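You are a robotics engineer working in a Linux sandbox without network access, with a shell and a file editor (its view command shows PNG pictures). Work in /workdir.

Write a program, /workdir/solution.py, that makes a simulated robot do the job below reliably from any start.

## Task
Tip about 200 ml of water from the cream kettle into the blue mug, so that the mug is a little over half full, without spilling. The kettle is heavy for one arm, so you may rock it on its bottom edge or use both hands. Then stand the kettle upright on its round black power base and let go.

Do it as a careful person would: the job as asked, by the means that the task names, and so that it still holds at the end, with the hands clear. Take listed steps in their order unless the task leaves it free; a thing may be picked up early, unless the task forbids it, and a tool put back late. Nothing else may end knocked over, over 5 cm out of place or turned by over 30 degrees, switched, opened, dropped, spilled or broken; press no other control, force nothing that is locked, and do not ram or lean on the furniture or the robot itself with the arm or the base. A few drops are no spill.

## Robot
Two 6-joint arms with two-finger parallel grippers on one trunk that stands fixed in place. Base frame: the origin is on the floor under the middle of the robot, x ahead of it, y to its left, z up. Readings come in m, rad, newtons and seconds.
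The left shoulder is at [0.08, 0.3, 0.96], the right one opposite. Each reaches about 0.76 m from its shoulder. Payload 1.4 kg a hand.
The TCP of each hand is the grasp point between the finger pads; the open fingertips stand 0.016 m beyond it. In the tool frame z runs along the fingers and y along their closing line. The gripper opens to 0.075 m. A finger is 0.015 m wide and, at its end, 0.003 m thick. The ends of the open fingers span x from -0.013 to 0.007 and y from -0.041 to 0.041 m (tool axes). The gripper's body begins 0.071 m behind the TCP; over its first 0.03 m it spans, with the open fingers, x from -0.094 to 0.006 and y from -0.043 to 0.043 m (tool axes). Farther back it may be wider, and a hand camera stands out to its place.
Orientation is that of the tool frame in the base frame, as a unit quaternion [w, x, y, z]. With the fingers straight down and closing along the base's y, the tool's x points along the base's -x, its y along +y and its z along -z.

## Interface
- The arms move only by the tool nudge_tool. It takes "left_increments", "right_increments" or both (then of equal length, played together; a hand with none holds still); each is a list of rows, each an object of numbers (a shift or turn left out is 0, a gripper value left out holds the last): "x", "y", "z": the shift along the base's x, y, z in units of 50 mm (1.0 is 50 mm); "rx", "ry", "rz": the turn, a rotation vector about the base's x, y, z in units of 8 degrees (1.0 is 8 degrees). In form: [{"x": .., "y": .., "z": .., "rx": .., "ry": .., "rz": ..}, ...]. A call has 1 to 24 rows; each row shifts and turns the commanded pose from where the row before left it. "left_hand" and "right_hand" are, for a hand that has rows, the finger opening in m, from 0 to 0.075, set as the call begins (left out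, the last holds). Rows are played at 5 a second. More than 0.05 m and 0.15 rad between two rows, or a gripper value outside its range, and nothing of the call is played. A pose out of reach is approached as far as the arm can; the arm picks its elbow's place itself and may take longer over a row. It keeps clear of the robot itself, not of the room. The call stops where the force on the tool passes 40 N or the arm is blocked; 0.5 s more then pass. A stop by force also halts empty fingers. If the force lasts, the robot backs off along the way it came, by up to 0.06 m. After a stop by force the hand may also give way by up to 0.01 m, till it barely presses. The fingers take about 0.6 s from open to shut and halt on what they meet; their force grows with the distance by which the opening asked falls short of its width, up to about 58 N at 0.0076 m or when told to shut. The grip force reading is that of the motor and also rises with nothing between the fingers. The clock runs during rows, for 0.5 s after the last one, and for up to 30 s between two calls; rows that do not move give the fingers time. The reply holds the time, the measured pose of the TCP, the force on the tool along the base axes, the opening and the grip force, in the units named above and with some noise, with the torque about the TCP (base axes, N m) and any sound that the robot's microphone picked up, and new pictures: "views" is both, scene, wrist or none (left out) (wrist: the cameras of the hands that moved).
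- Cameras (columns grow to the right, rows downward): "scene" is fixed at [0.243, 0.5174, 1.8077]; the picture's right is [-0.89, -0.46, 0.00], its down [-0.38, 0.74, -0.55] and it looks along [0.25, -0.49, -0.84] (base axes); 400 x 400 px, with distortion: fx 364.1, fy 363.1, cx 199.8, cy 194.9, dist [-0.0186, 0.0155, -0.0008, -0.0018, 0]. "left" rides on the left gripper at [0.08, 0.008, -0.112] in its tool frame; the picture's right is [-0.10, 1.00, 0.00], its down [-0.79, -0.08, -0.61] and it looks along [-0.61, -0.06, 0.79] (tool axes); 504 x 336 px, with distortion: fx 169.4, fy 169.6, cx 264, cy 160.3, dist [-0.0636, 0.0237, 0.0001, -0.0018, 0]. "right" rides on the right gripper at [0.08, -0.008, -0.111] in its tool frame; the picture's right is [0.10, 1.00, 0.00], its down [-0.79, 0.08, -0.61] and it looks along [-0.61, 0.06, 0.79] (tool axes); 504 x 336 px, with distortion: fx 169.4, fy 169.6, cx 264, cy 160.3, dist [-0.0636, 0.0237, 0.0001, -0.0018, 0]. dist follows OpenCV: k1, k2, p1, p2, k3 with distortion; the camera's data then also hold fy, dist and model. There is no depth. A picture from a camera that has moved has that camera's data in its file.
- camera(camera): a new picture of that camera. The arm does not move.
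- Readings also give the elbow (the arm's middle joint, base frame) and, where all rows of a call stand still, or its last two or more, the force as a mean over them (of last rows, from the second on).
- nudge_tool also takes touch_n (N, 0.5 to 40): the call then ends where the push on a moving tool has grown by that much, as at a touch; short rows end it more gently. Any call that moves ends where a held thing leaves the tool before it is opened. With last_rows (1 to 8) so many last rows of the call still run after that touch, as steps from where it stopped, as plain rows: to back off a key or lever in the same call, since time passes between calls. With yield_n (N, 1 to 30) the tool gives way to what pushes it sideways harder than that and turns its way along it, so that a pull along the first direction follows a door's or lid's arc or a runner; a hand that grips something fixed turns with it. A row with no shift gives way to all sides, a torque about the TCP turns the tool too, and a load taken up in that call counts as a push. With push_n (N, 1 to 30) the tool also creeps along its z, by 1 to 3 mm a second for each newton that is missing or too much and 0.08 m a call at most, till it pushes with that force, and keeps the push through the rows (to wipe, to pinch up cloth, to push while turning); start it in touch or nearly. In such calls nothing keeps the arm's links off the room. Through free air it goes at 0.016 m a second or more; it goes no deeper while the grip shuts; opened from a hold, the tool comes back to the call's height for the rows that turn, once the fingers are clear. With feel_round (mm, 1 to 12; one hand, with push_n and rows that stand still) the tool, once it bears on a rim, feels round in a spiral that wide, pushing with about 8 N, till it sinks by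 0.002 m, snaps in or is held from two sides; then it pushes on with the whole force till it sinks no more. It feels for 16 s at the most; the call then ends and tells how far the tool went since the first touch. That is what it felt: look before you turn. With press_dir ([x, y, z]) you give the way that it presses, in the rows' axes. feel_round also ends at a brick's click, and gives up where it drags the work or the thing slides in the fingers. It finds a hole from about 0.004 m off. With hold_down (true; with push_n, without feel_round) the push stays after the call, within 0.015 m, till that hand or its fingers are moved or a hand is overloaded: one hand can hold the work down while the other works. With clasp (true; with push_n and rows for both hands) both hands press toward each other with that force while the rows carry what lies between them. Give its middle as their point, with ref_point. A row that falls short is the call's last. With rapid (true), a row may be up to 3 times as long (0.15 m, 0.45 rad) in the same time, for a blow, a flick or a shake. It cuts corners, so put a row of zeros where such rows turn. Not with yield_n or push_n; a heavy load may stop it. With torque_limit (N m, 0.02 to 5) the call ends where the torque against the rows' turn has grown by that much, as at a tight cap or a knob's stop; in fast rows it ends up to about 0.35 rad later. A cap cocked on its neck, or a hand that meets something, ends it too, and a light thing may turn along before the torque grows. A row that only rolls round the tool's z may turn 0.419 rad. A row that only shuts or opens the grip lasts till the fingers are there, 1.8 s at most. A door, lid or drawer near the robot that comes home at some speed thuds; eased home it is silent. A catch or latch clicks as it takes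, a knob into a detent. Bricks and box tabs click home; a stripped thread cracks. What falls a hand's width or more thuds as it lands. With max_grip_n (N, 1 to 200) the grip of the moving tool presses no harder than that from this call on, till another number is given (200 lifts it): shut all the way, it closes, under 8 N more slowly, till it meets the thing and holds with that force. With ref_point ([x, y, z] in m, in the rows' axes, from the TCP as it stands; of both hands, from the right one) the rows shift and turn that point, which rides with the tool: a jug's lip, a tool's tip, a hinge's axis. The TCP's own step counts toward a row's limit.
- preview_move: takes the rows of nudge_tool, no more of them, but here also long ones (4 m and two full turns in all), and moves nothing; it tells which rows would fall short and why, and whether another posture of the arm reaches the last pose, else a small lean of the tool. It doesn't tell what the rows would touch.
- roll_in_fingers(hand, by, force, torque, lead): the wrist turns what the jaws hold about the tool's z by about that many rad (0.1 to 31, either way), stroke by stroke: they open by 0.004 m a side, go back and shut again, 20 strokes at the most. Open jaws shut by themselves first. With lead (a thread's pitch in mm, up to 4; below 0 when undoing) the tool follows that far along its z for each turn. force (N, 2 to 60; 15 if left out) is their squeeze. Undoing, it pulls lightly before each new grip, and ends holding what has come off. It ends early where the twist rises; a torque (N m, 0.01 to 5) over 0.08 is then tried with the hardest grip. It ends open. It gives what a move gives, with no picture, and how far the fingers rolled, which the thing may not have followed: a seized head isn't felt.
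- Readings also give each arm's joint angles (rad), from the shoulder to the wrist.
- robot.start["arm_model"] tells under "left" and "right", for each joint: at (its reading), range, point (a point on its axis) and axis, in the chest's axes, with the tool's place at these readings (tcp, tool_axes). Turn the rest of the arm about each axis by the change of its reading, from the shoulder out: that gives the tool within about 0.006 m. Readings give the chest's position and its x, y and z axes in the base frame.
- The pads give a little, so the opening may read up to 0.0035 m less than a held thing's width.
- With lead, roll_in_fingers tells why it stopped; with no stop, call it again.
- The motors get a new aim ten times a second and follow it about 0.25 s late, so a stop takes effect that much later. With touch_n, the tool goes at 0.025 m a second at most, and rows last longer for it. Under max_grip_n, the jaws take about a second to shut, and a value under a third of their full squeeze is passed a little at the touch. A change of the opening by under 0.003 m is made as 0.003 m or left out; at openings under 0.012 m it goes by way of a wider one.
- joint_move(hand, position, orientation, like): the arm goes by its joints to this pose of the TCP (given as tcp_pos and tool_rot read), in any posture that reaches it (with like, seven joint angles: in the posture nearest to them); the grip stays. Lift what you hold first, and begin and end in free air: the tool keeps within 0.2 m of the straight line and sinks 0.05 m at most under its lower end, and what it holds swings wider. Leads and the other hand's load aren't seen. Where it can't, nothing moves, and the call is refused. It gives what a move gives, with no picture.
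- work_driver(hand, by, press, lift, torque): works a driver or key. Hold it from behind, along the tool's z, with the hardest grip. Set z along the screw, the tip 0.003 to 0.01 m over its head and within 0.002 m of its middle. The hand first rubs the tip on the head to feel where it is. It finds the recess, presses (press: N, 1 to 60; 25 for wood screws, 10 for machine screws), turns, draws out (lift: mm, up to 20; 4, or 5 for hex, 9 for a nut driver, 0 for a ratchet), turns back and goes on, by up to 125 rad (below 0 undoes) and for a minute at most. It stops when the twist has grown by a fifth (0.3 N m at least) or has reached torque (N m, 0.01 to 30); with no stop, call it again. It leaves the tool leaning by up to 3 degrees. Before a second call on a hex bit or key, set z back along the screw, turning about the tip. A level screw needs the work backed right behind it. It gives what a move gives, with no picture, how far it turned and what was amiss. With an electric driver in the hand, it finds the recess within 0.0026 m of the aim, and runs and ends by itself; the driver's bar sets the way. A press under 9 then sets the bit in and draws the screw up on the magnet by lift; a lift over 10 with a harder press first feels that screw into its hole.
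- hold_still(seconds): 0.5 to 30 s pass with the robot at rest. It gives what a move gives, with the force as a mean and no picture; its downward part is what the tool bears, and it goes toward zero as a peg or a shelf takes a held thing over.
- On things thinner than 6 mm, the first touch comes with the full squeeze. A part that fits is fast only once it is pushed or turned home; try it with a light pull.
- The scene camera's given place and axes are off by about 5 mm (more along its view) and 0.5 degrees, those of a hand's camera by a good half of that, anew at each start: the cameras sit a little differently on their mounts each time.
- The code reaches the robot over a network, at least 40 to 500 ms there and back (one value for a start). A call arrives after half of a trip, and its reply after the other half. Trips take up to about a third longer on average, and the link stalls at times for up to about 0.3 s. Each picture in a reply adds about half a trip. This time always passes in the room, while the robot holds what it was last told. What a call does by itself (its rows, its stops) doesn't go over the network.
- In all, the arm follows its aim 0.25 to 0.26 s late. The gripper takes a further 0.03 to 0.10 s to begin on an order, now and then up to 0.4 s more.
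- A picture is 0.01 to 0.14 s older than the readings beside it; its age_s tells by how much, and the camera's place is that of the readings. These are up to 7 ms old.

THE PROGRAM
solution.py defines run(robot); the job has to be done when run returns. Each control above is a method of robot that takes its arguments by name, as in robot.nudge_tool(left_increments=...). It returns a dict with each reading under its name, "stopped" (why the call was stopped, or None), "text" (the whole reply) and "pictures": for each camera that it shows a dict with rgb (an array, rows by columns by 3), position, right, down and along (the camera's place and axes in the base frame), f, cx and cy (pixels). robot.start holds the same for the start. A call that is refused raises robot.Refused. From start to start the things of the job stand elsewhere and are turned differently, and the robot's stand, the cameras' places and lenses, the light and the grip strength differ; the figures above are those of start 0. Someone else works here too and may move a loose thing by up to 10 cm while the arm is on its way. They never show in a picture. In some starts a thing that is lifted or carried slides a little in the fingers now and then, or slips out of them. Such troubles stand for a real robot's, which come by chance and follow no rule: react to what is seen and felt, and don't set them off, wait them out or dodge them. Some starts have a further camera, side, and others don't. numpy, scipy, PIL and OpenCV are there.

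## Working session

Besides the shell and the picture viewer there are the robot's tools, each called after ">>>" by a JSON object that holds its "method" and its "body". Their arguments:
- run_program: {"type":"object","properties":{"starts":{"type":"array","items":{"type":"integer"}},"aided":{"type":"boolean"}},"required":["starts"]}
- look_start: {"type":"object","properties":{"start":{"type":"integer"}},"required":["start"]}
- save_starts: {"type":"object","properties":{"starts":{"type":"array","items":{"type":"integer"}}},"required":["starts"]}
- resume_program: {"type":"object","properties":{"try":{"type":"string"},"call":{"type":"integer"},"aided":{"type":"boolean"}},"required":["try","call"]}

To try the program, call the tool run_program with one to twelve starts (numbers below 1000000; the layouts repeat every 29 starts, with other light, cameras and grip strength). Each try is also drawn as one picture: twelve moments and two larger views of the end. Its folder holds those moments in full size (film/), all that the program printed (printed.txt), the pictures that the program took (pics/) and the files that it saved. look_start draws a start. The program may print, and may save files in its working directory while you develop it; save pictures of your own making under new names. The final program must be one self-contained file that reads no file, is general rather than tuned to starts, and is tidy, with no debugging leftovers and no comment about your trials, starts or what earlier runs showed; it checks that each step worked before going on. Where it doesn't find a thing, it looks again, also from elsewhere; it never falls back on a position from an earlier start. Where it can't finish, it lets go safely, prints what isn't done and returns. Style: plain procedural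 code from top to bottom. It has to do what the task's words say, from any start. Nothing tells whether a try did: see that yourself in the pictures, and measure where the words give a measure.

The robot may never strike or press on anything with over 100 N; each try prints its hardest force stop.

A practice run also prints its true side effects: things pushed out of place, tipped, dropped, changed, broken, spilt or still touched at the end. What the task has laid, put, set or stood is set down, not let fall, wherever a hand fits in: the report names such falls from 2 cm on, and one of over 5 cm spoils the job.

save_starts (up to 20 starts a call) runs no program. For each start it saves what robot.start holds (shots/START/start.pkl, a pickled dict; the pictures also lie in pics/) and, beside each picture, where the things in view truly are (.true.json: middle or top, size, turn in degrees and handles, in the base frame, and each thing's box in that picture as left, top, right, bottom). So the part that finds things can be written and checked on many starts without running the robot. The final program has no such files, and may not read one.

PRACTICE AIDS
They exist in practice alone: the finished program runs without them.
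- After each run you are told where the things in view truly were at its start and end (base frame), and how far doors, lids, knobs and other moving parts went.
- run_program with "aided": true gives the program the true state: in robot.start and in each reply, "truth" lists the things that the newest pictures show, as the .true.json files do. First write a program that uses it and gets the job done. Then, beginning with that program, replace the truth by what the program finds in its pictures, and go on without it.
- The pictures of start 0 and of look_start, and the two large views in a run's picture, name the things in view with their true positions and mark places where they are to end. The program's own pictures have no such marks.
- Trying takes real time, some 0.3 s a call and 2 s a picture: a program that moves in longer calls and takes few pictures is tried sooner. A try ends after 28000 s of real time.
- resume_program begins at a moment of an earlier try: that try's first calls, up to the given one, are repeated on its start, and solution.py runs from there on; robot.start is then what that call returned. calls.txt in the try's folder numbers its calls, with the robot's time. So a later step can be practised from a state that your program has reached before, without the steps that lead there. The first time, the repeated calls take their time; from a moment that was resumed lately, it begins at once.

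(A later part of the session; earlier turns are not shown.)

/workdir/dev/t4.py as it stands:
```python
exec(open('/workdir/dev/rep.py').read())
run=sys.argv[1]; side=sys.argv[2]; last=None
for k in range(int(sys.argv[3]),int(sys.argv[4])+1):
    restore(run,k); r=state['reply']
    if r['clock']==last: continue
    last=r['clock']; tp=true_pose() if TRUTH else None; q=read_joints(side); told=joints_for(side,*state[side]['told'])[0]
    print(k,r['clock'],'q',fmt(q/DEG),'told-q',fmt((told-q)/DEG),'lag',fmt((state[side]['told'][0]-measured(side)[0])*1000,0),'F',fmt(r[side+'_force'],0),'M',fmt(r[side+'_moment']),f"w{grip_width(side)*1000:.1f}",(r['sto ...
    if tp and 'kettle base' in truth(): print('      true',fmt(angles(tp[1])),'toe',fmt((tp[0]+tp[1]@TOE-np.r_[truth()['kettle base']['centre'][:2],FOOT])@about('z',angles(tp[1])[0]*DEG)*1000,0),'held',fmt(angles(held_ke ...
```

```bash
cd /workdir && cat runs/060_start2/log.txt | grep -v "fit.*standing_\|fit.*tipped" | cut -c1-220 | head -60; echo; cat runs/060_start2/printed.txt | cut -c1-200 | head -30; echo; cat runs/062_start2/log.txt | cut -c1-220 | head -40
```

```text
  fit0 fingers le[0.0 0.0 0.0 0.0 0.0 0.0]q0.91/1.00 d[]
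  fit1 fingers ri[0.0 0.0 0.0 0.0 0.0 0.0]q0.79/1.00 d[]
knob spare 20 turn -41 #19 t38 e[1 4 4] r[-0 -1 1] w21.9 lag10 F[-8 3 0] K[0.773 0.090] y-45 t0 B[0.772 0.090] y-45
turned #20 t42 e[1 0 4] r[-0 -1 1] w21.9 lag12 F[-9 0 0] K[0.772 0.085] y-86 t0 B[0.772 0.090] y-45
knob spare 19 turn -32 #37 t79 e[2 4 4] r[-0 -1 1] w22.1 lag10 F[-6 2 0] K[0.774 0.086] y-86 t0 B[0.772 0.090] y-45
turned #38 t83 e[1 2 4] r[-0 -1 1] w22.1 lag13 F[-11 2 -0] K[0.772 0.085] y-118 t0 B[0.772 0.090] y-45
knob spare 17 turn -21 #55 t120 e[1 3 2] r[0 -0 0] w22.4 lag8 F[-7 2 -0] K[0.773 0.087] y-118 t0 B[0.772 0.090] y-45
turned #56 t123 e[1 2 2] r[-0 -1 0] w22.4 lag11 F[-10 2 -0] K[0.772 0.086] y-139 t0 B[0.772 0.090] y-45
handle #86 t188 e[0 2 1] r[-0 -0 0] w22.7 lag7 F[-6 2 1] K[0.772 0.086] y-139 t0 B[0.772 0.090] y-45
  fit13 kettle_in le[0.8 2.1 -1.8 5.1 0.4 -1.1]q0.66/0.36 d[-0 0 -2 -5 -9 27]
walked #90 t197 e[11 10 -7] r[1 -2 3] w25.1 lag67 F[7 -2 -11] K[0.706 0.077] y-160 t15 B[0.774 0.090] y-45
    true [19.4 15.0 2.1] true-held [8 -12 3][-1.9 -4.4 1.9] toe [18 1 -1] toe on base [-18 14 -2]
lifted #92 t202 e[-2 1 7] r[0 -3 1] w25.4 lag80 F[4 -2 -10] K[0.475 0.122] y-172 t35 B[0.773 0.090] y-45
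    true [4.8 35.2 4.5] true-held [-1 -15 -23][-5.4 2.9 4.7] toe [-12 8 -17] toe on base [-291 67 215]
  fit14 kettle_in le[0.8 2.1 -1.8 5.1 0.4 -1.1]q0.69/0.37 d[-2 -1 -1 181 14 -55]
pour #104 t0.0 seen43.2 lip[-15 1 303] lev-1.0:0.00 w22.7 true[-24 -2 283]
  fit17 kettle_in le[0.8 2.1 -1.8 5.0 0.4 -1.1]q0.70/0.37 d[-1 3 -1 106 25 7]
pour #121 t0.0 seen57.3 lip[-33 2 187] lev-1.0:0.07 w22.7 true[-38 3 175]
  fit20 kettle_in le[0.8 2.2 -1.8 5.0 0.4 -1.1]q0.76/0.40 d[1 7 -1 153 5 -90]
  fit21 bare_base scq0.81/1.00 d[-0 -0]
  fit22 bare_base scq0.62/1.00 d[0 0]
landed #137 t305 e[0 0 0] r[0 0 0] w23.0 lag0 F[-1 0 -0] K[0.733 0.067] y-168 t26 B[0.773 0.090] y-45
    true [9.3 25.4 5.9] true-held [14 -36 -12][-8.6 3.1 5.3] toe [-1 -11 -6] toe on base [-16 -4 -3]
  fit23 resting_k siq0.60/0.96 scq0.79/0.64 d[6 -6 -16 1 1 1 -2]
down (array([ 0.006, -0.   ]), np.float64(0.001388987623938571)) #142 t314 e[-1 5 1] r[-1 -1 1] w23.0 lag17 F[-4 1 1] K[0.781 0.086] y-140 t1 B[0.775 0.088] y-43
    true [40.5 0.6 -0.3] true-held [19 -15 -0][-2.2 0.5 1.5] toe [15 -13 -0] toe on base [82 -5 -0]
  fit24 resting_k siq0.59/0.96 scq0.78/0.64 d[12 -8 4 6 -7 0 -0]
down (array([0.005, 0.003]), np.float64(0.009109348702600347)) #148 t326 e[6 5 -2] r[0 1 1] w23.0 lag21 F[3 -1 1] K[0.780 0.091] y-139 t0 B[0.775 0.088] y-43
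    true [41.5 -0.1 0.1] true-held [17 -11 3][-1.4 -0.5 -0.8] toe [20 -12 3] toe on base [86 -0 0]
  fit25 resting_k siq0.57/0.96 scq0.80/0.64 d[13 -8 4 4 -7 -0 0]
down (array([0.002, 0.004]), np.float64(0.008368594610678577)) #154 t337 e[9 10 -2] r[0 1 2] w23.0 lag26 F[4 -0 2] K[0.777 0.093] y-139 t0 B[0.775 0.089] y-43
    true [41.7 -0.1 -0.0] true-held [18 -11 4][-2.0 -0.7 -1.0] toe [22 -12 4] toe on base [84 2 0]
  fit26 resting_k siq0.60/1.00 scq0.74/1.00 d[0 0 -8 1 -8 -0 0]
handle #191 t416 e[0 1 -3] r[-0 0 0] w23.0 lag5 F[-5 2 1] K[0.776 0.092] y-139 t0 B[0.775 0.089] y-43
  fit32 kettle_in le[0.5 3.1 -3.7 6.3 1.0 -1.1]q0.69/0.34 d[-0 -0 -3 3 -5 8]
walked #195 t426 e[10 11 5] r[-1 -1 2] w25.7 lag55 F[2 0 -8] K[0.701 0.070] y-163 t17 B[0.775 0.089] y-43
    true [15.8 16.4 5.4] true-held [3 -26 -5][-5.1 -4.6 6.7] toe [10 5 -9] toe on base [-29 13 -1]
lifted #197 t431 e[3 5 14] r[-1 -3 1] w23.0 lag76 F[3 -2 -12] K[0.479 0.107] y-178 t35 B[0.775 0.089] y-44
    true [-1.0 34.8 4.2] true-held [-4 -44 -32][-11.4 2.3 5.5] toe [-13 -8 -27] toe on base [-291 22 212]
  fit33 kettle_in le[0.5 3.1 -3.7 6.3 1.0 -1.1]q0.43/0.39 d[-2 -11 -4 166 23 -62]
pour #207 t50.0 seen130.4 lip[-191 -13 195] lev-1.0:0.07 w23.0 true[-204 -33 198]
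pour #212 t55.0 seen38.1 lip[48 21 368] lev-1.0:0.03 w22.7 true[63 36 349]
pour #216 t55.0 seen-34.4 lip[-61 -18 376] lev-1.0:0.03 w23.5 true[-43 -32 351]
pour #221 t0.0 seen26.8 lip[-110 -11 418] lev-1.0:0.03 w22.7 true[-51 -52 520]
  fit42 kettle_in le[0.5 3.1 -3.7 6.3 1.0 -1.1]q0.31/0.25 d[-0 -1 8 432 -75 -678]
pour #231 t50.0 seen37.7 lip[-38 2 486] lev-1.0:0.04 w22.7 true[-85 -58 484]
pour #235 t50.0 seen36.5 lip[-46 1 494] lev-1.0:0.03 w22.4 true[-65 -59 461]
pour #239 t55.0 seen53.6 lip[-60 -8 254] lev-1.0:0.03 w22.4 true[-62 -16 259]
pour #243 t55.0 seen80.6 lip[-154 -43 190] lev-1.0:0.04 w22.7 true[-147 -25 216]
pour #247 t55.0 seen83.8 lip[-165 -29 204] lev-1.0:0.03 w22.7 true[-164 -30 201]
pour #251 t55.0 seen72.6 lip[-120 -26 190] lev-1.0:0.02 w22.7 true[-126 -26 186]
pour #255 t55.0 seen65.0 lip[-98 -13 183] lev-1.0:0.04 w22.7 true[-99 -12 177]
pour #259 t55.0 seen61.3 lip[-74 10 174] lev-1.0:0.02 w22.7 true[-50 15 190]
pour #263 t55.0 seen56.5 lip[-38 -3 197] lev-1.0:0.03 w22.7 true[-60 -8 178]
pour #267 t55.0 seen54.0 lip[-41 22 191] lev-1.0:0.03 w22.7 true[-41 22 177]
pour #271 t55.0 seen54.3 lip[-39 -29 205] lev-1.0:0.03 w22.7 true[-49 -25 187]
pour #275 t55.0 seen59.7 lip[-57 -0 174] lev-1.0:0.02 w22.7 true[-42 -4 195]
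pour #279 t0.0 seen52.6 lip[-43 0 227] lev-1.0:0.04 w0.0 true[-39 252 -905]
  fit84 kettle_in le[0.4 3.1 -3.7 6.3 1.0 -1.1]q0.40/0.39 d[-0 1 -1 48 44 -23]
  fit85 bare_base scq0.79/1.00 d[0 0]

The left arm was stopped: stopped in row 7 (left hand): the arm was blocked; the commanded pose is now the measured 
The left arm was stopped: stopped in row 11 (left hand): the arm was blocked; the commanded pose is now the measured
The left arm was stopped: stopped in row 5 (left hand): the arm was blocked; the commanded pose is now the measured 
The left arm was stopped: stopped in row 11 (left hand): the arm was blocked; the commanded pose is now the measured
The left arm was stopped: stopped in row 7 (left hand): the arm was blocked; the commanded pose is now the measured 
The left arm was stopped: stopped in row 10 (left hand): the arm was blocked; the commanded pose is now the measured
The left arm was stopped: stopped in row 9 (left hand): the arm was blocked; the commanded pose is now the measured 
The left arm was stopped: stopped in row 9 (left hand): the arm was blocked; the commanded pose is now the measured 
The left arm was stopped: stopped in row 24 (left hand): the arm was blocked; the commanded pose is now the measured
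The left arm was stopped: stopped in row 14 (left hand): the arm was blocked; the commanded pose is now the measured
The left arm was stopped: stopped in row 24 (left hand): the arm was blocked; the commanded pose is now the measured
The left arm was stopped: stopped in row 24 (left hand): the arm was blocked; the commanded pose is now the measured
The left arm was stopped: stopped in row 8 (left hand): the arm was blocked; the commanded pose is now the measured 
The left arm was stopped: stopped in row 14 (left hand): the arm was blocked; the commanded pose is now the measured
The left arm was stopped: stopped in row 8 (left hand): the arm was blocked; the commanded pose is now the measured 
The left arm was stopped: stopped in row 14 (left hand): the arm was blocked; the commanded pose is now the measured
The left arm was stopped: stopped in row 8 (left hand): the arm was blocked; the commanded pose is now the measured 
The left arm was stopped: stopped in row 10 (left hand): the held thing left the tool; the commanded pose is now the
The left arm was stopped: stopped in row 8 (left hand): the force on the tool passed its limit at 40 N (the readings
The left arm was stopped: stopped in row 1 (left hand): the force on the tool passed its limit at 40 N (the readings
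Not done: the mug hasn't got its 200 ml of water.
Not done: the kettle wasn't seen to stand squarely on its base.

jm1 dt0.9 lag[-21 16 75]80 true96 ang18.4 q[-37.4 -3.6 96.0 -10.8 -61.0 -47.0] F[-5 5 -20] w23.0 
jm2 dt0.9 lag[-24 19 83]89 true107 ang19.5 q[-37.5 -1.7 91.3 -8.0 -54.9 -47.1] F[-4 4 -20] w23.0 
jm3 dt0.9 lag[-29 23 95]102 true122 ang21.0 q[-37.6 0.4 86.6 -4.6 -48.5 -46.8] F[-5 4 -20] w23.0 
jm4 dt0.9 lag[-35 27 105]114 true135 ang22.0 q[-37.5 2.7 81.6 -1.9 -42.4 -46.7] F[-7 6 -23] w23.0 
still dt2.4 lag[-50 35 203]212 true230 ang41.7 q[-37.4 6.8 85.5 10.5 -41.6 -45.6] F[1 1 -14] w23.0 stopped in row 6 (left hand): the arm was blocked; the comma
  back dt0.9 lag[-49 32 115]129 true151 ang22.8 q[-37.6 4.2 81.2 -1.4 -40.1 -45.2] F[2 -1 -16] w23.0 
right dt1.8 lag[-42 32 114]125 true146 ang23.3 q[-37.7 4.0 81.3 -1.3 -41.7 -46.3] F[2 -2 -14] w23.0 
jm small dt0.9 lag[-42 31 113]125 true146 ang23.2 q[-37.5 4.0 81.2 -1.2 -41.8 -47.0] F[0 -1 -15] w23.0 
jm small dt0.9 lag[-41 31 113]124 true145 ang23.2 q[-37.5 4.0 81.3 -1.4 -42.0 -48.2] F[3 -1 -13] w23.0 
jm small dt0.8 lag[-42 31 113]124 true145 ang22.9 q[-37.4 4.0 81.4 -1.5 -42.0 -48.7] F[0 0 -15] w23.0 
one 1mm dt1.5 lag[-58 39 215]226 true244 ang42.3 q[-37.4 8.4 85.0 11.2 -40.4 -46.6] F[2 -1 -14] w23.0 stopped in row 1 (left hand): the arm was blocked; the comma
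  back dt0.9 lag[-49 32 112]126 true148 ang21.7 q[-37.4 4.5 81.2 -2.7 -40.5 -48.0] F[0 -1 -14] w23.0 
one 4mm dt1.4 lag[-57 40 211]222 true241 ang41.9 q[-37.4 8.6 83.9 11.3 -41.0 -47.2] F[2 -1 -13] w23.0 stopped in row 1 (left hand): the arm was blocked; the comma
  back dt0.9 lag[-47 32 110]124 true146 ang21.5 q[-37.5 4.3 81.2 -2.7 -40.6 -48.0] F[1 -1 -14] w23.0 
one rot dt1.4 lag[-54 39 203]214 true233 ang41.1 q[-37.4 8.0 84.7 9.8 -41.8 -47.1] F[1 0 -12] w23.0 stopped in row 1 (left hand): the arm was blocked; the comma
  back dt1.0 lag[-49 34 113]128 true150 ang22.5 q[-37.4 5.1 80.3 -1.6 -41.0 -48.1] F[3 -4 -14] w23.0 
one 10mm dt1.3 lag[-54 38 200]211 true230 ang40.5 q[-37.4 8.2 81.5 12.6 -41.5 -47.5] F[1 -0 -11] w23.0 stopped in row 1 (left hand): the arm was blocked; the comma
  back dt1.0 lag[-46 31 107]121 true143 ang21.4 q[-37.4 4.4 80.4 -2.0 -41.1 -48.0] F[-1 -0 -17] w23.0 
two+0 dt1.9 lag[-54 37 207]217 true235 ang42.2 q[-37.4 7.3 88.7 8.3 -41.2 -47.0] F[1 -1 -13] w23.0 stopped in row 3 (left hand): the arm was blocked; the comma
  back dt0.9 lag[-48 32 109]123 true145 ang21.4 q[-37.5 4.3 80.6 -1.7 -40.1 -47.2] F[2 -2 -15] w23.0 
two+00 dt2.0 lag[-55 38 202]212 true231 ang41.2 q[-37.3 8.8 79.2 15.1 -41.2 -47.3] F[2 -1 -12] w23.0 stopped in row 4 (left hand): the arm was blocked; the comma
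  back dt0.9 lag[-46 32 107]120 true142 ang21.0 q[-37.4 4.5 80.3 -2.1 -41.0 -47.7] F[-1 1 -16] w23.0 
two+0000 dt2.4 lag[-56 36 212]223 true241 ang42.6 q[-37.2 7.4 89.1 8.6 -40.6 -46.2] F[2 -1 -12] w22.7 stopped in row 6 (left hand): the arm was blocked; the comma
  back dt1.0 lag[-52 34 111]127 true149 ang20.8 q[-37.3 5.2 80.6 -3.3 -40.7 -47.3] F[1 -2 -14] w22.7 
slow dt2.8 lag[-60 39 216]228 true247 ang42.2 q[-37.2 9.2 83.7 11.7 -41.0 -46.4] F[2 -1 -12] w22.7 stopped in row 8 (left hand): the arm was blocked; the comma
  back dt0.9 lag[-50 33 114]129 true151 ang22.2 q[-37.5 4.6 81.0 -1.7 -40.0 -47.2] F[-2 0 -16] w22.7 
slow2 dt2.3 lag[-37 29 106]116 true137 ang21.7 q[-37.4 4.8 75.7 2.3 -42.4 -48.6] F[-8 7 -24] w22.7 
```

```bash
cd /workdir && for s in 0 1 17 6 14; do echo == $s; cat runs/060_start$s/printed.txt | cut -c1-160 | head -12; grep -v "fit" runs/060_start$s/log.txt | grep -v "^pour" | cut -c1-200; done
```

```text
== 0
Done: the water stands 60 mm high in the mug, and the kettle is on its base.
knob spare 24 turn -47 #19 t44 e[0 -1 3] r[-0 -1 -0] w22.9 lag9 F[-6 1 0] K[0.772 0.161] y-45 t0 B[0.772 0.161] y-45
turned #20 t48 e[-3 -4 4] r[-1 -1 -1] w22.9 lag10 F[-9 -0 -0] K[0.770 0.157] y-93 t0 B[0.772 0.161] y-45
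knob spare 19 turn -40 #37 t88 e[0 -0 4] r[-0 -1 0] w22.6 lag10 F[-5 2 0] K[0.770 0.157] y-93 t0 B[0.772 0.161] y-45
turned #38 t92 e[-1 -3 5] r[-0 -1 -0] w22.6 lag12 F[-7 0 0] K[0.768 0.156] y-133 t0 B[0.772 0.161] y-46
handle #71 t162 e[1 0 -4] r[0 1 0] w22.9 lag3 F[0 1 0] K[0.768 0.156] y-133 t0 B[0.772 0.161] y-46
walked #75 t172 e[8 10 -3] r[2 -2 3] w22.9 lag66 F[5 -1 -8] K[0.697 0.143] y-152 t20 B[0.772 0.161] y-46
    true [27.6 19.8 1.1] true-held [-10 2 -4][0.8 -0.1 0.5] toe [-10 2 -4] toe on base [-35 21 -2]
lifted #77 t177 e[-7 0 10] r[0 -2 -0] w22.9 lag82 F[1 -1 -17] K[0.490 0.156] y-166 t34 B[0.772 0.161] y-46
    true [13.7 33.7 0.6] true-held [-7 -3 -7][0.1 0.4 0.6] toe [-9 -2 -6] toe on base [-269 64 224]
landed #137 t260 e[1 3 2] r[0 -0 1] w22.9 lag54 F[-10 1 -6] K[0.737 0.147] y-156 t22 B[0.772 0.161] y-46
    true [23.9 21.6 -0.2] true-held [-10 -6 -6][-0.7 0.1 -0.4] toe [-10 -6 -6] toe on base [-2 1 -2]
down (array([0.001, 0.001]), np.float64(0.019289298647741752)) #141 t268 e[-1 1 3] r[0 0 0] w22.9 lag13 F[3 -1 3] K[0.770 0.162] y-134 t1 B[0.772 0.161] y-46
    true [46.6 -0.6 -0.6] true-held [-8 -1 -1][-0.7 -0.5 -0.9] toe [-5 -2 -1] toe on base [80 2 2]
== 1
The left arm was stopped: stopped in row 22 (left hand): the arm was blocked; the commanded pose is now the measured
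The left arm was stopped: stopped in row 6 (left hand): the arm was blocked; the commanded pose is now the measured 
The left arm was stopped: stopped in row 10 (left hand): the arm was blocked; the commanded pose is now the measured
The left arm was stopped: stopped in row 24 (left hand): the arm was blocked; the commanded pose is now the measured
The left arm was stopped: stopped in row 24 (left hand): the arm was blocked; the commanded pose is now the measured
Done: the water stands 64 mm high in the mug, and the kettle is on its base.
knob spare 19 turn -41 #19 t37 e[1 5 4] r[-0 -1 1] w21.5 lag11 F[-10 4 1] K[0.773 0.090] y-45 t0 B[0.772 0.090] y-45
turned #20 t41 e[0 -1 4] r[-1 -1 1] w21.5 lag12 F[-16 1 0] K[0.769 0.085] y-85 t0 B[0.772 0.090] y-45
knob spare 18 turn -38 #37 t78 e[1 4 3] r[-0 -1 1] w21.8 lag9 F[-8 3 0] K[0.771 0.086] y-86 t0 B[0.772 0.090] y-45
turned #38 t82 e[2 3 4] r[-1 -1 1] w21.8 lag14 F[-16 2 -1] K[0.768 0.087] y-122 t0 B[0.772 0.090] y-45
knob spare 21 turn -17 #55 t120 e[2 3 3] r[-0 -1 0] w21.8 lag9 F[-9 4 0] K[0.769 0.088] y-123 t0 B[0.772 0.090] y-45
turned #56 t122 e[2 0 3] r[-0 -1 1] w21.8 lag11 F[-9 1 -0] K[0.769 0.087] y-139 t0 B[0.772 0.090] y-46
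handle #86 t186 e[3 1 -1] r[-0 0 0] w22.6 lag5 F[-5 2 1] K[0.769 0.086] y-139 t0 B[0.772 0.090] y-46
walked #90 t197 e[0 0 0] r[0 0 0] w25.2 lag0 F[-1 0 -1] K[0.714 0.070] y-162 t14 B[0.772 0.090] y-46
    true [16.9 13.7 4.5] true-held [15 -28 4][-5.4 -5.0 4.4] toe [25 -4 0] toe on base [-8 7 -1]
lifted #92 t203 e[-1 -1 12] r[-0 -3 -0] w22.9 lag81 F[2 -2 -16] K[0.478 0.087] y173 t37 B[0.772 0.090] y-46
    true [-9.7 36.6 4.0] true-held [-1 -67 -35][-18.1 4.1 4.6] toe [-11 -20 -27] toe on base [-289 -44 209]
landed #187 t309 e[0 0 0] r[0 0 0] w22.6 lag0 F[-2 1 -1] K[0.730 0.072] y-161 t23 B[0.772 0.090] y-46
    true [17.2 22.3 4.6] true-held [8 -6 0][0.3 0.3 4.0] toe [4 5 1] toe on base [-11 5 -2]
down (array([0.002, 0.004]), np.float64(0.003813818618572305)) #192 t318 e[3 5 -5] r[-0 0 1] w22.6 lag9 F[0 -0 2] K[0.772 0.094] y-135 t0 B[0.772 0.090] y-46
    true [45.1 0.1 -0.1] true-held [5 4 6][3.4 -0.3 -0.1] toe [6 4 6] toe on base [83 3 -0]
== 17
The left arm was stopped: stopped in row 8 (left hand): the arm was blocked; the commanded pose is now the measured 
The left arm was stopped: stopped in row 14 (left hand): the arm was blocked; the commanded pose is now the measured
Done: the water stands 63 mm high in the mug, and the kettle is on its base.
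knob spare 6 turn -16 #17 t33 e[-1 3 4] r[0 -1 0] w22.9 lag10 F[1 -1 2] K[0.760 -0.033] y-90 t0 B[0.760 -0.032] y-90
turned #18 t35 e[1 -2 4] r[0 -1 -0] w22.8 lag10 F[-5 -3 0] K[0.764 -0.036] y-103 t0 B[0.760 -0.033] y-91
knob spare 3 turn -16 #35 t73 e[0 3 5] r[0 -1 0] w22.7 lag10 F[-6 -2 0] K[0.764 -0.036] y-103 t0 B[0.760 -0.033] y-91
turned #36 t76 e[0 0 5] r[0 -1 -0] w22.8 lag13 F[5 2 1] K[0.764 -0.036] y-119 t0 B[0.760 -0.033] y-91
knob spare 0 turn -16 #53 t115 e[-1 4 5] r[1 -1 0] w22.7 lag12 F[-1 -1 1] K[0.765 -0.036] y-120 t0 B[0.760 -0.033] y-91
turned #54 t117 e[1 1 7] r[1 -2 -0] w22.7 lag15 F[4 1 0] K[0.765 -0.037] y-137 t0 B[0.760 -0.033] y-91 lid1.0
knob spare -1 turn -11 #71 t156 e[-1 2 4] r[0 -1 0] w22.8 lag10 F[-3 -1 1] K[0.765 -0.035] y-136 t0 B[0.760 -0.033] y-91
turned #72 t158 e[-0 2 4] r[0 -1 -0] w22.8 lag13 F[-4 -2 -1] K[0.765 -0.035] y-147 t0 B[0.760 -0.033] y-92
handle #102 t222 e[1 -1 1] r[-1 0 0] w23.1 lag7 F[-6 3 0] K[0.765 -0.035] y-147 t0 B[0.760 -0.033] y-92
walked #106 t233 e[16 12 -0] r[-1 -2 4] w22.2 lag71 F[8 -3 -8] K[0.697 -0.025] y-166 t21 B[0.761 -0.033] y-91
    true [14.2 21.2 -0.1] true-held [0 -1 -9][0.3 1.3 1.4] toe [-5 2 -8] toe on base [-24 23 -3]
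lifted #108 t238 e[6 4 6] r[-1 -0 2] w22.3 lag74 F[-2 0 -16] K[0.440 0.070] y-179 t38 B[0.761 -0.033] y-91
    true [-0.7 37.4 3.2] true-held [-7 -5 -16][-3.6 2.8 4.1] toe [-14 13 -11] toe on base [-324 106 257]
landed #186 t308 e[9 4 5] r[-1 -1 2] w22.0 lag49 F[16 -6 -4] K[0.740 -0.040] y-171 t24 B[0.761 -0.033] y-91
    true [8.5 24.0 -0.0] true-held [3 -23 -13][-4.0 2.8 1.3] toe [-8 -15 -10] toe on base [9 -4 -3]
down (array([ 0.004, -0.004]), np.float64(0.010152457762503519)) #191 t316 e[0 -1 2] r[-1 -1 0] w22.0 lag4 F[4 -3 -2] K[0.766 -0.038] y-147 t0 B[0.762 -0.033] y-91
    true [33.1 0.2 0.2] true-held [3 -11 -4][-0.2 0.8 1.6] toe [-2 -8 -4] toe on base [81 -6 -0]
down (array([0.001, 0.005]), np.float64(0.011081030393066321)) #197 t326 e[0 2 1] r[-1 -2 1] w21.9 lag5 F[8 -4 -2] K[0.763 -0.029] y-147 t0 B[0.762 -0.033] y-91
    true [33.0 -0.1 -0.1] true-held [5 -12 -4][-0.9 0.9 1.6] toe [-0 -9 -4] toe on base [83 3 0]
down (array([0.002, 0.005]), np.float64(0.01067554431888393)) #203 t336 e[5 4 1] r[-0 -1 1] w21.9 lag9 F[11 -5 -2] K[0.765 -0.028] y-146 t0 B[0.762 -0.033] y-91
    true [34.5 -0.1 -0.0] true-held [5 -7 -3][-0.1 0.8 1.1] toe [1 -6 -3] toe on base [85 2 0]
down (array([-0.002, -0.003]), np.float64(0.011532218418395988)) #209 t346 e[3 4 1] r[-1 -2 1] w21.9 lag8 F[10 -4 -2] K[0.760 -0.037] y-146 t0 B[0.762 -0.033] y-91
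    true [33.8 -0.0 -0.0] true-held [5 -9 -4][-0.2 1.0 2.1] toe [-1 -5 -4] toe on base [77 -3 0]
== 6
Done: the water stands 62 mm high in the mug, and the kettle is on its base.
knob spare 22 turn -46 #19 t42 e[1 2 2] r[-0 -1 0] w22.0 lag8 F[-1 0 1] K[0.760 0.117] y-90 t0 B[0.760 0.118] y-90
turned #20 t46 e[-2 -5 2] r[-0 -0 -1] w22.0 lag8 F[-2 -1 1] K[0.758 0.113] y-137 t0 B[0.760 0.118] y-90
handle #50 t115 e[1 -0 1] r[-0 -0 0] w22.8 lag6 F[-6 2 -0] K[0.758 0.113] y-137 t0 B[0.760 0.118] y-90
walked #54 t124 e[10 8 -4] r[1 -3 3] w22.8 lag62 F[6 -2 -8] K[0.690 0.102] y-156 t19 B[0.760 0.118] y-90
    true [23.5 18.8 0.4] true-held [-2 -8 -7][-0.1 0.1 0.5] toe [-3 -6 -7] toe on base [-29 14 -2]
lifted #56 t130 e[-0 -0 2] r[0 -1 1] w22.8 lag85 F[2 -2 -16] K[0.485 0.131] y-168 t35 B[0.760 0.118] y-90
    true [11.8 35.3 0.9] true-held [-5 -9 -13][-0.4 1.0 0.8] toe [-8 -7 -11] toe on base [-264 71 221]
landed #117 t212 e[1 0 0] r[1 -1 1] w22.4 lag39 F[0 1 -3] K[0.725 0.108] y-161 t21 B[0.760 0.118] y-90
    true [19.3 20.9 -0.3] true-held [-4 -11 -7][-2.5 0.4 -0.3] toe [-6 -9 -7] toe on base [1 2 -3]
down (array([0.001, 0.003]), np.float64(0.008183588494489103)) #121 t220 e[3 3 3] r[-1 -0 1] w22.4 lag14 F[4 0 3] K[0.761 0.122] y-138 t0 B[0.760 0.118] y-90
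    true [42.1 -0.2 0.0] true-held [-1 -10 -2][-2.6 -0.3 0.7] toe [-1 -8 -2] toe on base [84 3 1]
== 14
The right arm was stopped: stopped in row 2 (right hand): the force on the tool passed its limit at 40 N (the reading
Done: the water stands 66 mm high in the mug, and the kettle is on its base.
knob spare 18 turn -41 #19 t37 e[1 0 3] r[0 -0 0] w22.4 lag9 F[-4 2 0] K[0.760 0.068] y-90 t0 B[0.760 0.068] y-90
turned #20 t41 e[-1 -5 4] r[-0 -1 -1] w22.4 lag10 F[-10 1 -0] K[0.756 0.064] y-130 t0 B[0.760 0.068] y-90
knob spare 23 turn -10 #36 t80 e[2 1 2] r[0 -0 0] w22.6 lag7 F[-5 2 0] K[0.757 0.064] y-131 t0 B[0.760 0.068] y-90
turned #37 t82 e[1 -1 2] r[0 -0 0] w22.6 lag9 F[-7 2 -0] K[0.756 0.064] y-140 t0 B[0.760 0.068] y-90
handle #74 t160 e[0 3 -1] r[0 0 0] w22.8 lag6 F[-5 2 0] K[0.757 0.063] y-140 t0 B[0.760 0.068] y-90
walked #78 t170 e[10 10 -4] r[1 -3 3] w22.8 lag67 F[3 -1 -8] K[0.685 0.059] y-161 t19 B[0.760 0.068] y-90
    true [19.0 18.9 -0.4] true-held [2 -2 -6][-0.4 -0.0 -0.6] toe [3 -3 -6] toe on base [-32 15 -2]
lifted #80 t175 e[-5 3 5] r[0 -2 -0] w22.8 lag88 F[1 -1 -16] K[0.478 0.101] y-174 t34 B[0.760 0.068] y-90
    true [6.7 33.7 -0.4] true-held [1 -4 -10][-0.5 0.7 -0.3] toe [-1 -4 -9] toe on base [-269 66 230]
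landed #163 t257 e[-2 2 -3] r[1 -1 1] w22.8 lag47 F[-14 3 -5] K[0.720 0.060] y-163 t20 B[0.760 0.068] y-90
    true [17.9 20.5 -1.3] true-held [-1 -0 -2][0.7 -0.3 -1.8] toe [2 -6 -3] toe on base [-2 3 -3]
down (array([-0.002,  0.003]), np.float64(0.015446056451351067)) #168 t265 e[-0 0 -0] r[-0 0 -0] w22.8 lag10 F[4 -1 3] K[0.757 0.069] y-141 t1 B[0.760 0.068] y-90
    true [38.3 -0.8 -0.7] true-held [2 -4 4][-1.2 -1.1 -0.6] toe [6 -3 4] toe on base [80 1 2]
```

```bash
cd /workdir && sed -n 1,60p runs/060_start2/calls.txt | cut -c1-150; python dev/t4.py 060_start2 left 86 104 | cut -c1-230
```

```text
1 2.2 s nudge_tool
2 5.1 s nudge_tool
3 5.2 s camera
4 7.6 s nudge_tool
5 11.1 s nudge_tool
6 11.2 s camera
7 11.5 s camera
8 16.4 s nudge_tool
9 16.6 s camera
10 17.4 s camera
11 21.2 s nudge_tool
12 21.4 s camera
13 22.0 s camera
14 27.9 s nudge_tool
15 29.6 s nudge_tool
16 29.7 s camera
17 33.6 s nudge_tool
18 35.6 s nudge_tool
19 37.9 s nudge_tool
20 42.0 s nudge_tool
21 43.3 s nudge_tool
22 45.1 s nudge_tool
23 47.6 s nudge_tool
24 51.0 s nudge_tool
25 56.5 s nudge_tool
26 57.4 s nudge_tool
27 57.5 s camera
28 58.4 s camera
29 61.3 s nudge_tool
30 61.5 s camera
31 62.3 s camera
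32 69.5 s nudge_tool
33 70.6 s nudge_tool
34 70.7 s camera
35 74.9 s nudge_tool
36 77.0 s nudge_tool
37 79.4 s nudge_tool
38 82.9 s nudge_tool
39 84.2 s nudge_tool
40 86.1 s nudge_tool
41 88.5 s nudge_tool
42 92.0 s nudge_tool
43 97.5 s nudge_tool
44 98.3 s nudge_tool
45 98.5 s camera
46 99.3 s camera
47 102.0 s nudge_tool
48 102.2 s camera
49 103.6 s camera
50 110.3 s nudge_tool
51 111.1 s nudge_tool
52 111.3 s camera
53 115.7 s nudge_tool
54 118.0 s nudge_tool
55 120.4 s nudge_tool
56 123.1 s nudge_tool
57 124.4 s nudge_tool
58 126.3 s nudge_tool
59 128.7 s nudge_tool
60 132.2 s nudge_tool
86 187.5 q [-20.4 46.2 82.2 -49.4 -23.5 -4.3] told-q [-0.3 1.1 -1.2 0.6 -0.1 0.2] lag [2 -4 -6] F [-6 2 1] M [0.0 0.1 0.1] w22.7 
      true [41.3 0.1 -0.0] toe [77 -3 -0] held [42.0 0.1 -0.4] base [0.772, 0.09]
88 191.9 q [-17.1 47.2 72.6 -39.2 -27.2 -13.5] told-q [1.2 -1.0 -3.2 -5.6 1.5 0.9] lag [8 16 60] F [-10 1 -5] M [-0.2 -0.1 0.1] w25.1 
      true [39.9 4.7 1.7] toe [84 -2 -1] held [41.9 9.1 0.4] base [0.774, 0.09]
89 197.0 q [-12.5 33.6 88.3 -41.9 -51.7 -25.6] told-q [-0.2 -3.7 -1.8 -6.2 -0.4 -1.1] lag [-12 -0 66] F [7 -2 -11] M [-0.2 -0.2 0.0] w25.1 
      true [19.4 15.0 2.1] toe [-18 14 -2] held [21.3 19.5 0.3] base [0.774, 0.09]
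91 202.3 q [-5.3 -2.7 76.0 5.6 -69.5 -40.2] told-q [0.1 -4.1 -4.3 -12.0 0.7 1.4] lag [-39 5 69] F [4 -2 -10] M [-0.2 0.6 0.2] w25.4 
      true [5.1 35.1 4.7] toe [-290 68 215] held [10.2 32.3 -0.2] base [0.773, 0.09]
93 208.0 q [-37.4 -6.5 100.3 -12.4 -67.4 -47.0] told-q [-0.2 -2.7 -3.6 -11.2 1.3 -0.4] lag [-14 10 61] F [1 -1 -9] M [0.2 0.4 0.1] w23.0 
      true [-32.2 43.9 3.2] toe [-318 -372 121] held [-20.0 41.5 -0.5] base [0.773, 0.09]
95 215.8 q [-37.4 -6.5 100.3 -12.3 -67.3 -46.9] told-q [-0.1 -2.7 -3.7 -11.3 1.2 -0.4] lag [-14 10 62] F [0 -0 -12] M [0.1 0.4 0.1] w23.0 
      true [-32.1 44.0 3.2] toe [-319 -372 120] held [-29.2 42.8 5.1] base [0.773, 0.09]
99 220.1 q [-37.5 -8.3 119.9 -20.0 -58.1 -56.2] told-q [-0.1 -7.6 -7.2 -23.0 3.8 -2.9] lag [-28 25 150] F [-0 -0 -11] M [-0.2 0.0 0.1] w23.0 stopped in row 7 (left hand): the arm was blo
      true [-23.7 62.4 2.5] toe [-439 -315 22] held [-21.6 61.4 4.8] base [0.773, 0.09]
100 223.5 q [-37.8 -4.6 107.4 -24.7 -61.8 -59.5] told-q [0.2 -11.3 3.2 -18.3 7.5 0.4] lag [-35 38 93] F [0 0 -14] M [-0.1 0.4 0.1] w22.7 stopped in row 11 (left hand): the arm was bl
      true [-31.6 54.6 2.1] toe [-345 -375 91] held [-25.1 51.6 0.6] base [0.773, 0.09]
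101 225.6 q [-37.8 -4.5 107.4 -25.4 -60.2 -57.3] told-q [0.0 -0.1 0.0 0.7 -1.6 -2.2] lag [-6 2 -1] F [1 -1 -13] M [-0.0 0.2 0.1] w22.7 
      true [-29.6 51.7 2.8] toe [-341 -359 92] held [-23.4 49.0 0.9] base [0.773, 0.09]
102 227.5 q [-37.7 -11.9 121.1 -35.7 -57.9 -59.4] told-q [0.3 -3.6 -3.0 -13.0 3.6 0.4] lag [-12 16 74] F [4 -4 -11] M [0.1 0.2 0.1] w22.7 
      true [-27.7 50.0 0.9] toe [-373 -349 72] held [-21.1 47.2 -1.0] base [0.773, 0.09]
103 229.5 q [-38.1 -13.9 110.6 -24.4 -56.8 -56.4] told-q [-0.1 -3.8 -4.8 -11.9 3.3 1.9] lag [-22 22 84] F [0 1 -17] M [0.0 0.2 0.1] w22.7 
      true [-26.4 46.0 1.3] toe [-371 -335 129] held [-20.2 43.2 -0.8] base [0.773, 0.09]
```

```bash
cd /workdir && cat dev/rep.py | cut -c1-220; cat dev/e42.py | cut -c1-220; nproc; ls -la --time-style=full-iso runs/060_start2 | head -20 | cut -c1-150
```

```text
exec(open('/workdir/dev/vis.py').read())
for f in ('40_take','50_carry','60_pour'): exec(compile(open(f'/workdir/src/{f}.py').read(),f,'exec'))
_d=open('/workdir/src/dbg.py').read()
exec(_d[_d.index('LOG = []'):_d.index('def DEBUG_FIT')]); exec(_d[_d.index('def fv('):_d.index('def TELL')])
def DEBUG_SAY(*a): pass
TELL=DEBUG_POUR=DEBUG_SAY
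CACHE={}
def index(run):
    if run not in CACHE:
        calls=[int(l.split()[0]) for l in open(f'/workdir/runs/{run}/calls.txt') if l.split()[-1]=='camera']
        files=sorted(f[:-4] for f in glob.glob(f'/workdir/runs/{run}/pics/*.png') if not os.path.basename(f).startswith('000'))
        S=pickle.load(open(f'/workdir/runs/{run}/states.pkl','rb')); calls=[c for c in calls if c in S]
        CACHE[run]=dict(zip(calls,files[-len(calls):])),S
    return CACHE[run]
def cams(run): return {n:f.split('_')[-1] for n,f in index(run)[0].items()}
def restore(run,n):
    S=index(run)[1]; state.update(pickle.loads(S[n])); TRUTH[:]=state.get('truth') or state['reply'].get('truth',[])
def pic(run,n,**k):
    f=index(run)[0][n]; return prepare(loadpic(f),f.split('_')[-1],**k)
class Replay:
    "gives the saved pictures nearest to call n"
    def __init__(s,run,n): s.run,s.n=run,n; restore(run,n)
    def camera(s,camera):
        m=min((m for m,c in cams(s.run).items() if c==camera),key=lambda m:abs(m-s.n)); return {'pictures':{camera:loadpic(index(s.run)[0][m])}}
def run(robot):
    robot = begin(robot); side='left'
    def show(tag):
        r=state['reply']; tp=true_pose(); A=measured(side)[1]
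        say(tag,f"w{grip_width(side)*1000:.1f} g{r[side+'_gripper_force']:.0f} Mtool{fmt(np.array(r[side+'_moment'])@A,2)} pitch{np.arcsin(-A[2,2])/DEG:.1f} true{fmt(angles(tp[1]))}",(r['stopped'] or '')[:50])
    P,A=handle_grasp()
    for depth,up in ((-7,0),(0,0),(4,0),(8,0),(14,0),(0,8),(0,16),(0,-8),(8,-8)):
        place=P+A[:,2]*depth/1000+UP*up/1000
        move(robot,side,place,A,2*DEG); settle(robot,side,0.002)
        set_fingers(robot,side,0.0,rows=6); show(f'depth {depth} up {up}')
        if (depth,up) in ((-7,0),(0,0),(8,0),(0,16)): robot.camera(camera='left')
        if up<=0 and depth in (-7,0,8):
            for a in (7,14):
                follow(robot,side,[(place,turn(A[:,1]*a*DEG)@A)]*3); show(f'   pitch {a}')
            follow(robot,side,[(place,A)]*3); show('   back')
        let_go(robot,side,0.05)
2
total 36760
drwxr-xr-x  4 agent agent     4096 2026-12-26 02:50:43.606288786 +0000 .
drwxr-xr-x 84 agent agent     4096 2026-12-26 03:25:14.198195798 +0000 ..
-rw-r--r--  1 agent agent     6803 1970-01-01 00:00:00.000000000 +0000 calls.txt
drwxr-xr-x  2 agent agent     4096 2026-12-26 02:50:43.558288788 +0000 film
-rw-r--r--  1 agent agent  1186785 1970-01-01 00:00:00.000000000 +0000 film.png
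-rw-r--r--  1 agent agent    31566 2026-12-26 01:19:11.253935868 +0000 fit00_left.jpg
-rw-r--r--  1 agent agent    36911 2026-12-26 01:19:21.185367139 +0000 fit01_right.jpg
-rw-r--r--  1 agent agent    22836 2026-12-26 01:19:33.475354115 +0000 fit02_left.jpg
-rw-r--r--  1 agent agent    39698 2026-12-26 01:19:33.460132375 +0000 fit02_scene.jpg
-rw-r--r--  1 agent agent    29618 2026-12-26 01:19:42.698279154 +0000 fit03_left.jpg
-rw-r--r--  1 agent agent    40251 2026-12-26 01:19:42.681455031 +0000 fit03_scene.jpg
-rw-r--r--  1 agent agent    27522 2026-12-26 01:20:47.712613581 +0000 fit04_left.jpg
-rw-r--r--  1 agent agent    38443 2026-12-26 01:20:47.698021360 +0000 fit04_scene.jpg
-rw-r--r--  1 agent agent    31528 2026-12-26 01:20:57.731283786 +0000 fit05_left.jpg
-rw-r--r--  1 agent agent    38114 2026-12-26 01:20:57.721626461 +0000 fit05_scene.jpg
-rw-r--r--  1 agent agent    28616 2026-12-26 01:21:57.620802781 +0000 fit06_left.jpg
-rw-r--r--  1 agent agent    33724 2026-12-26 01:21:57.611294516 +0000 fit06_scene.jpg
-rw-r--r--  1 agent agent    34704 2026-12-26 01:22:06.946368522 +0000 fit07_left.jpg
-rw-r--r--  1 agent agent    33612 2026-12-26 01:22:06.938214829 +0000 fit07_scene.jpg
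```

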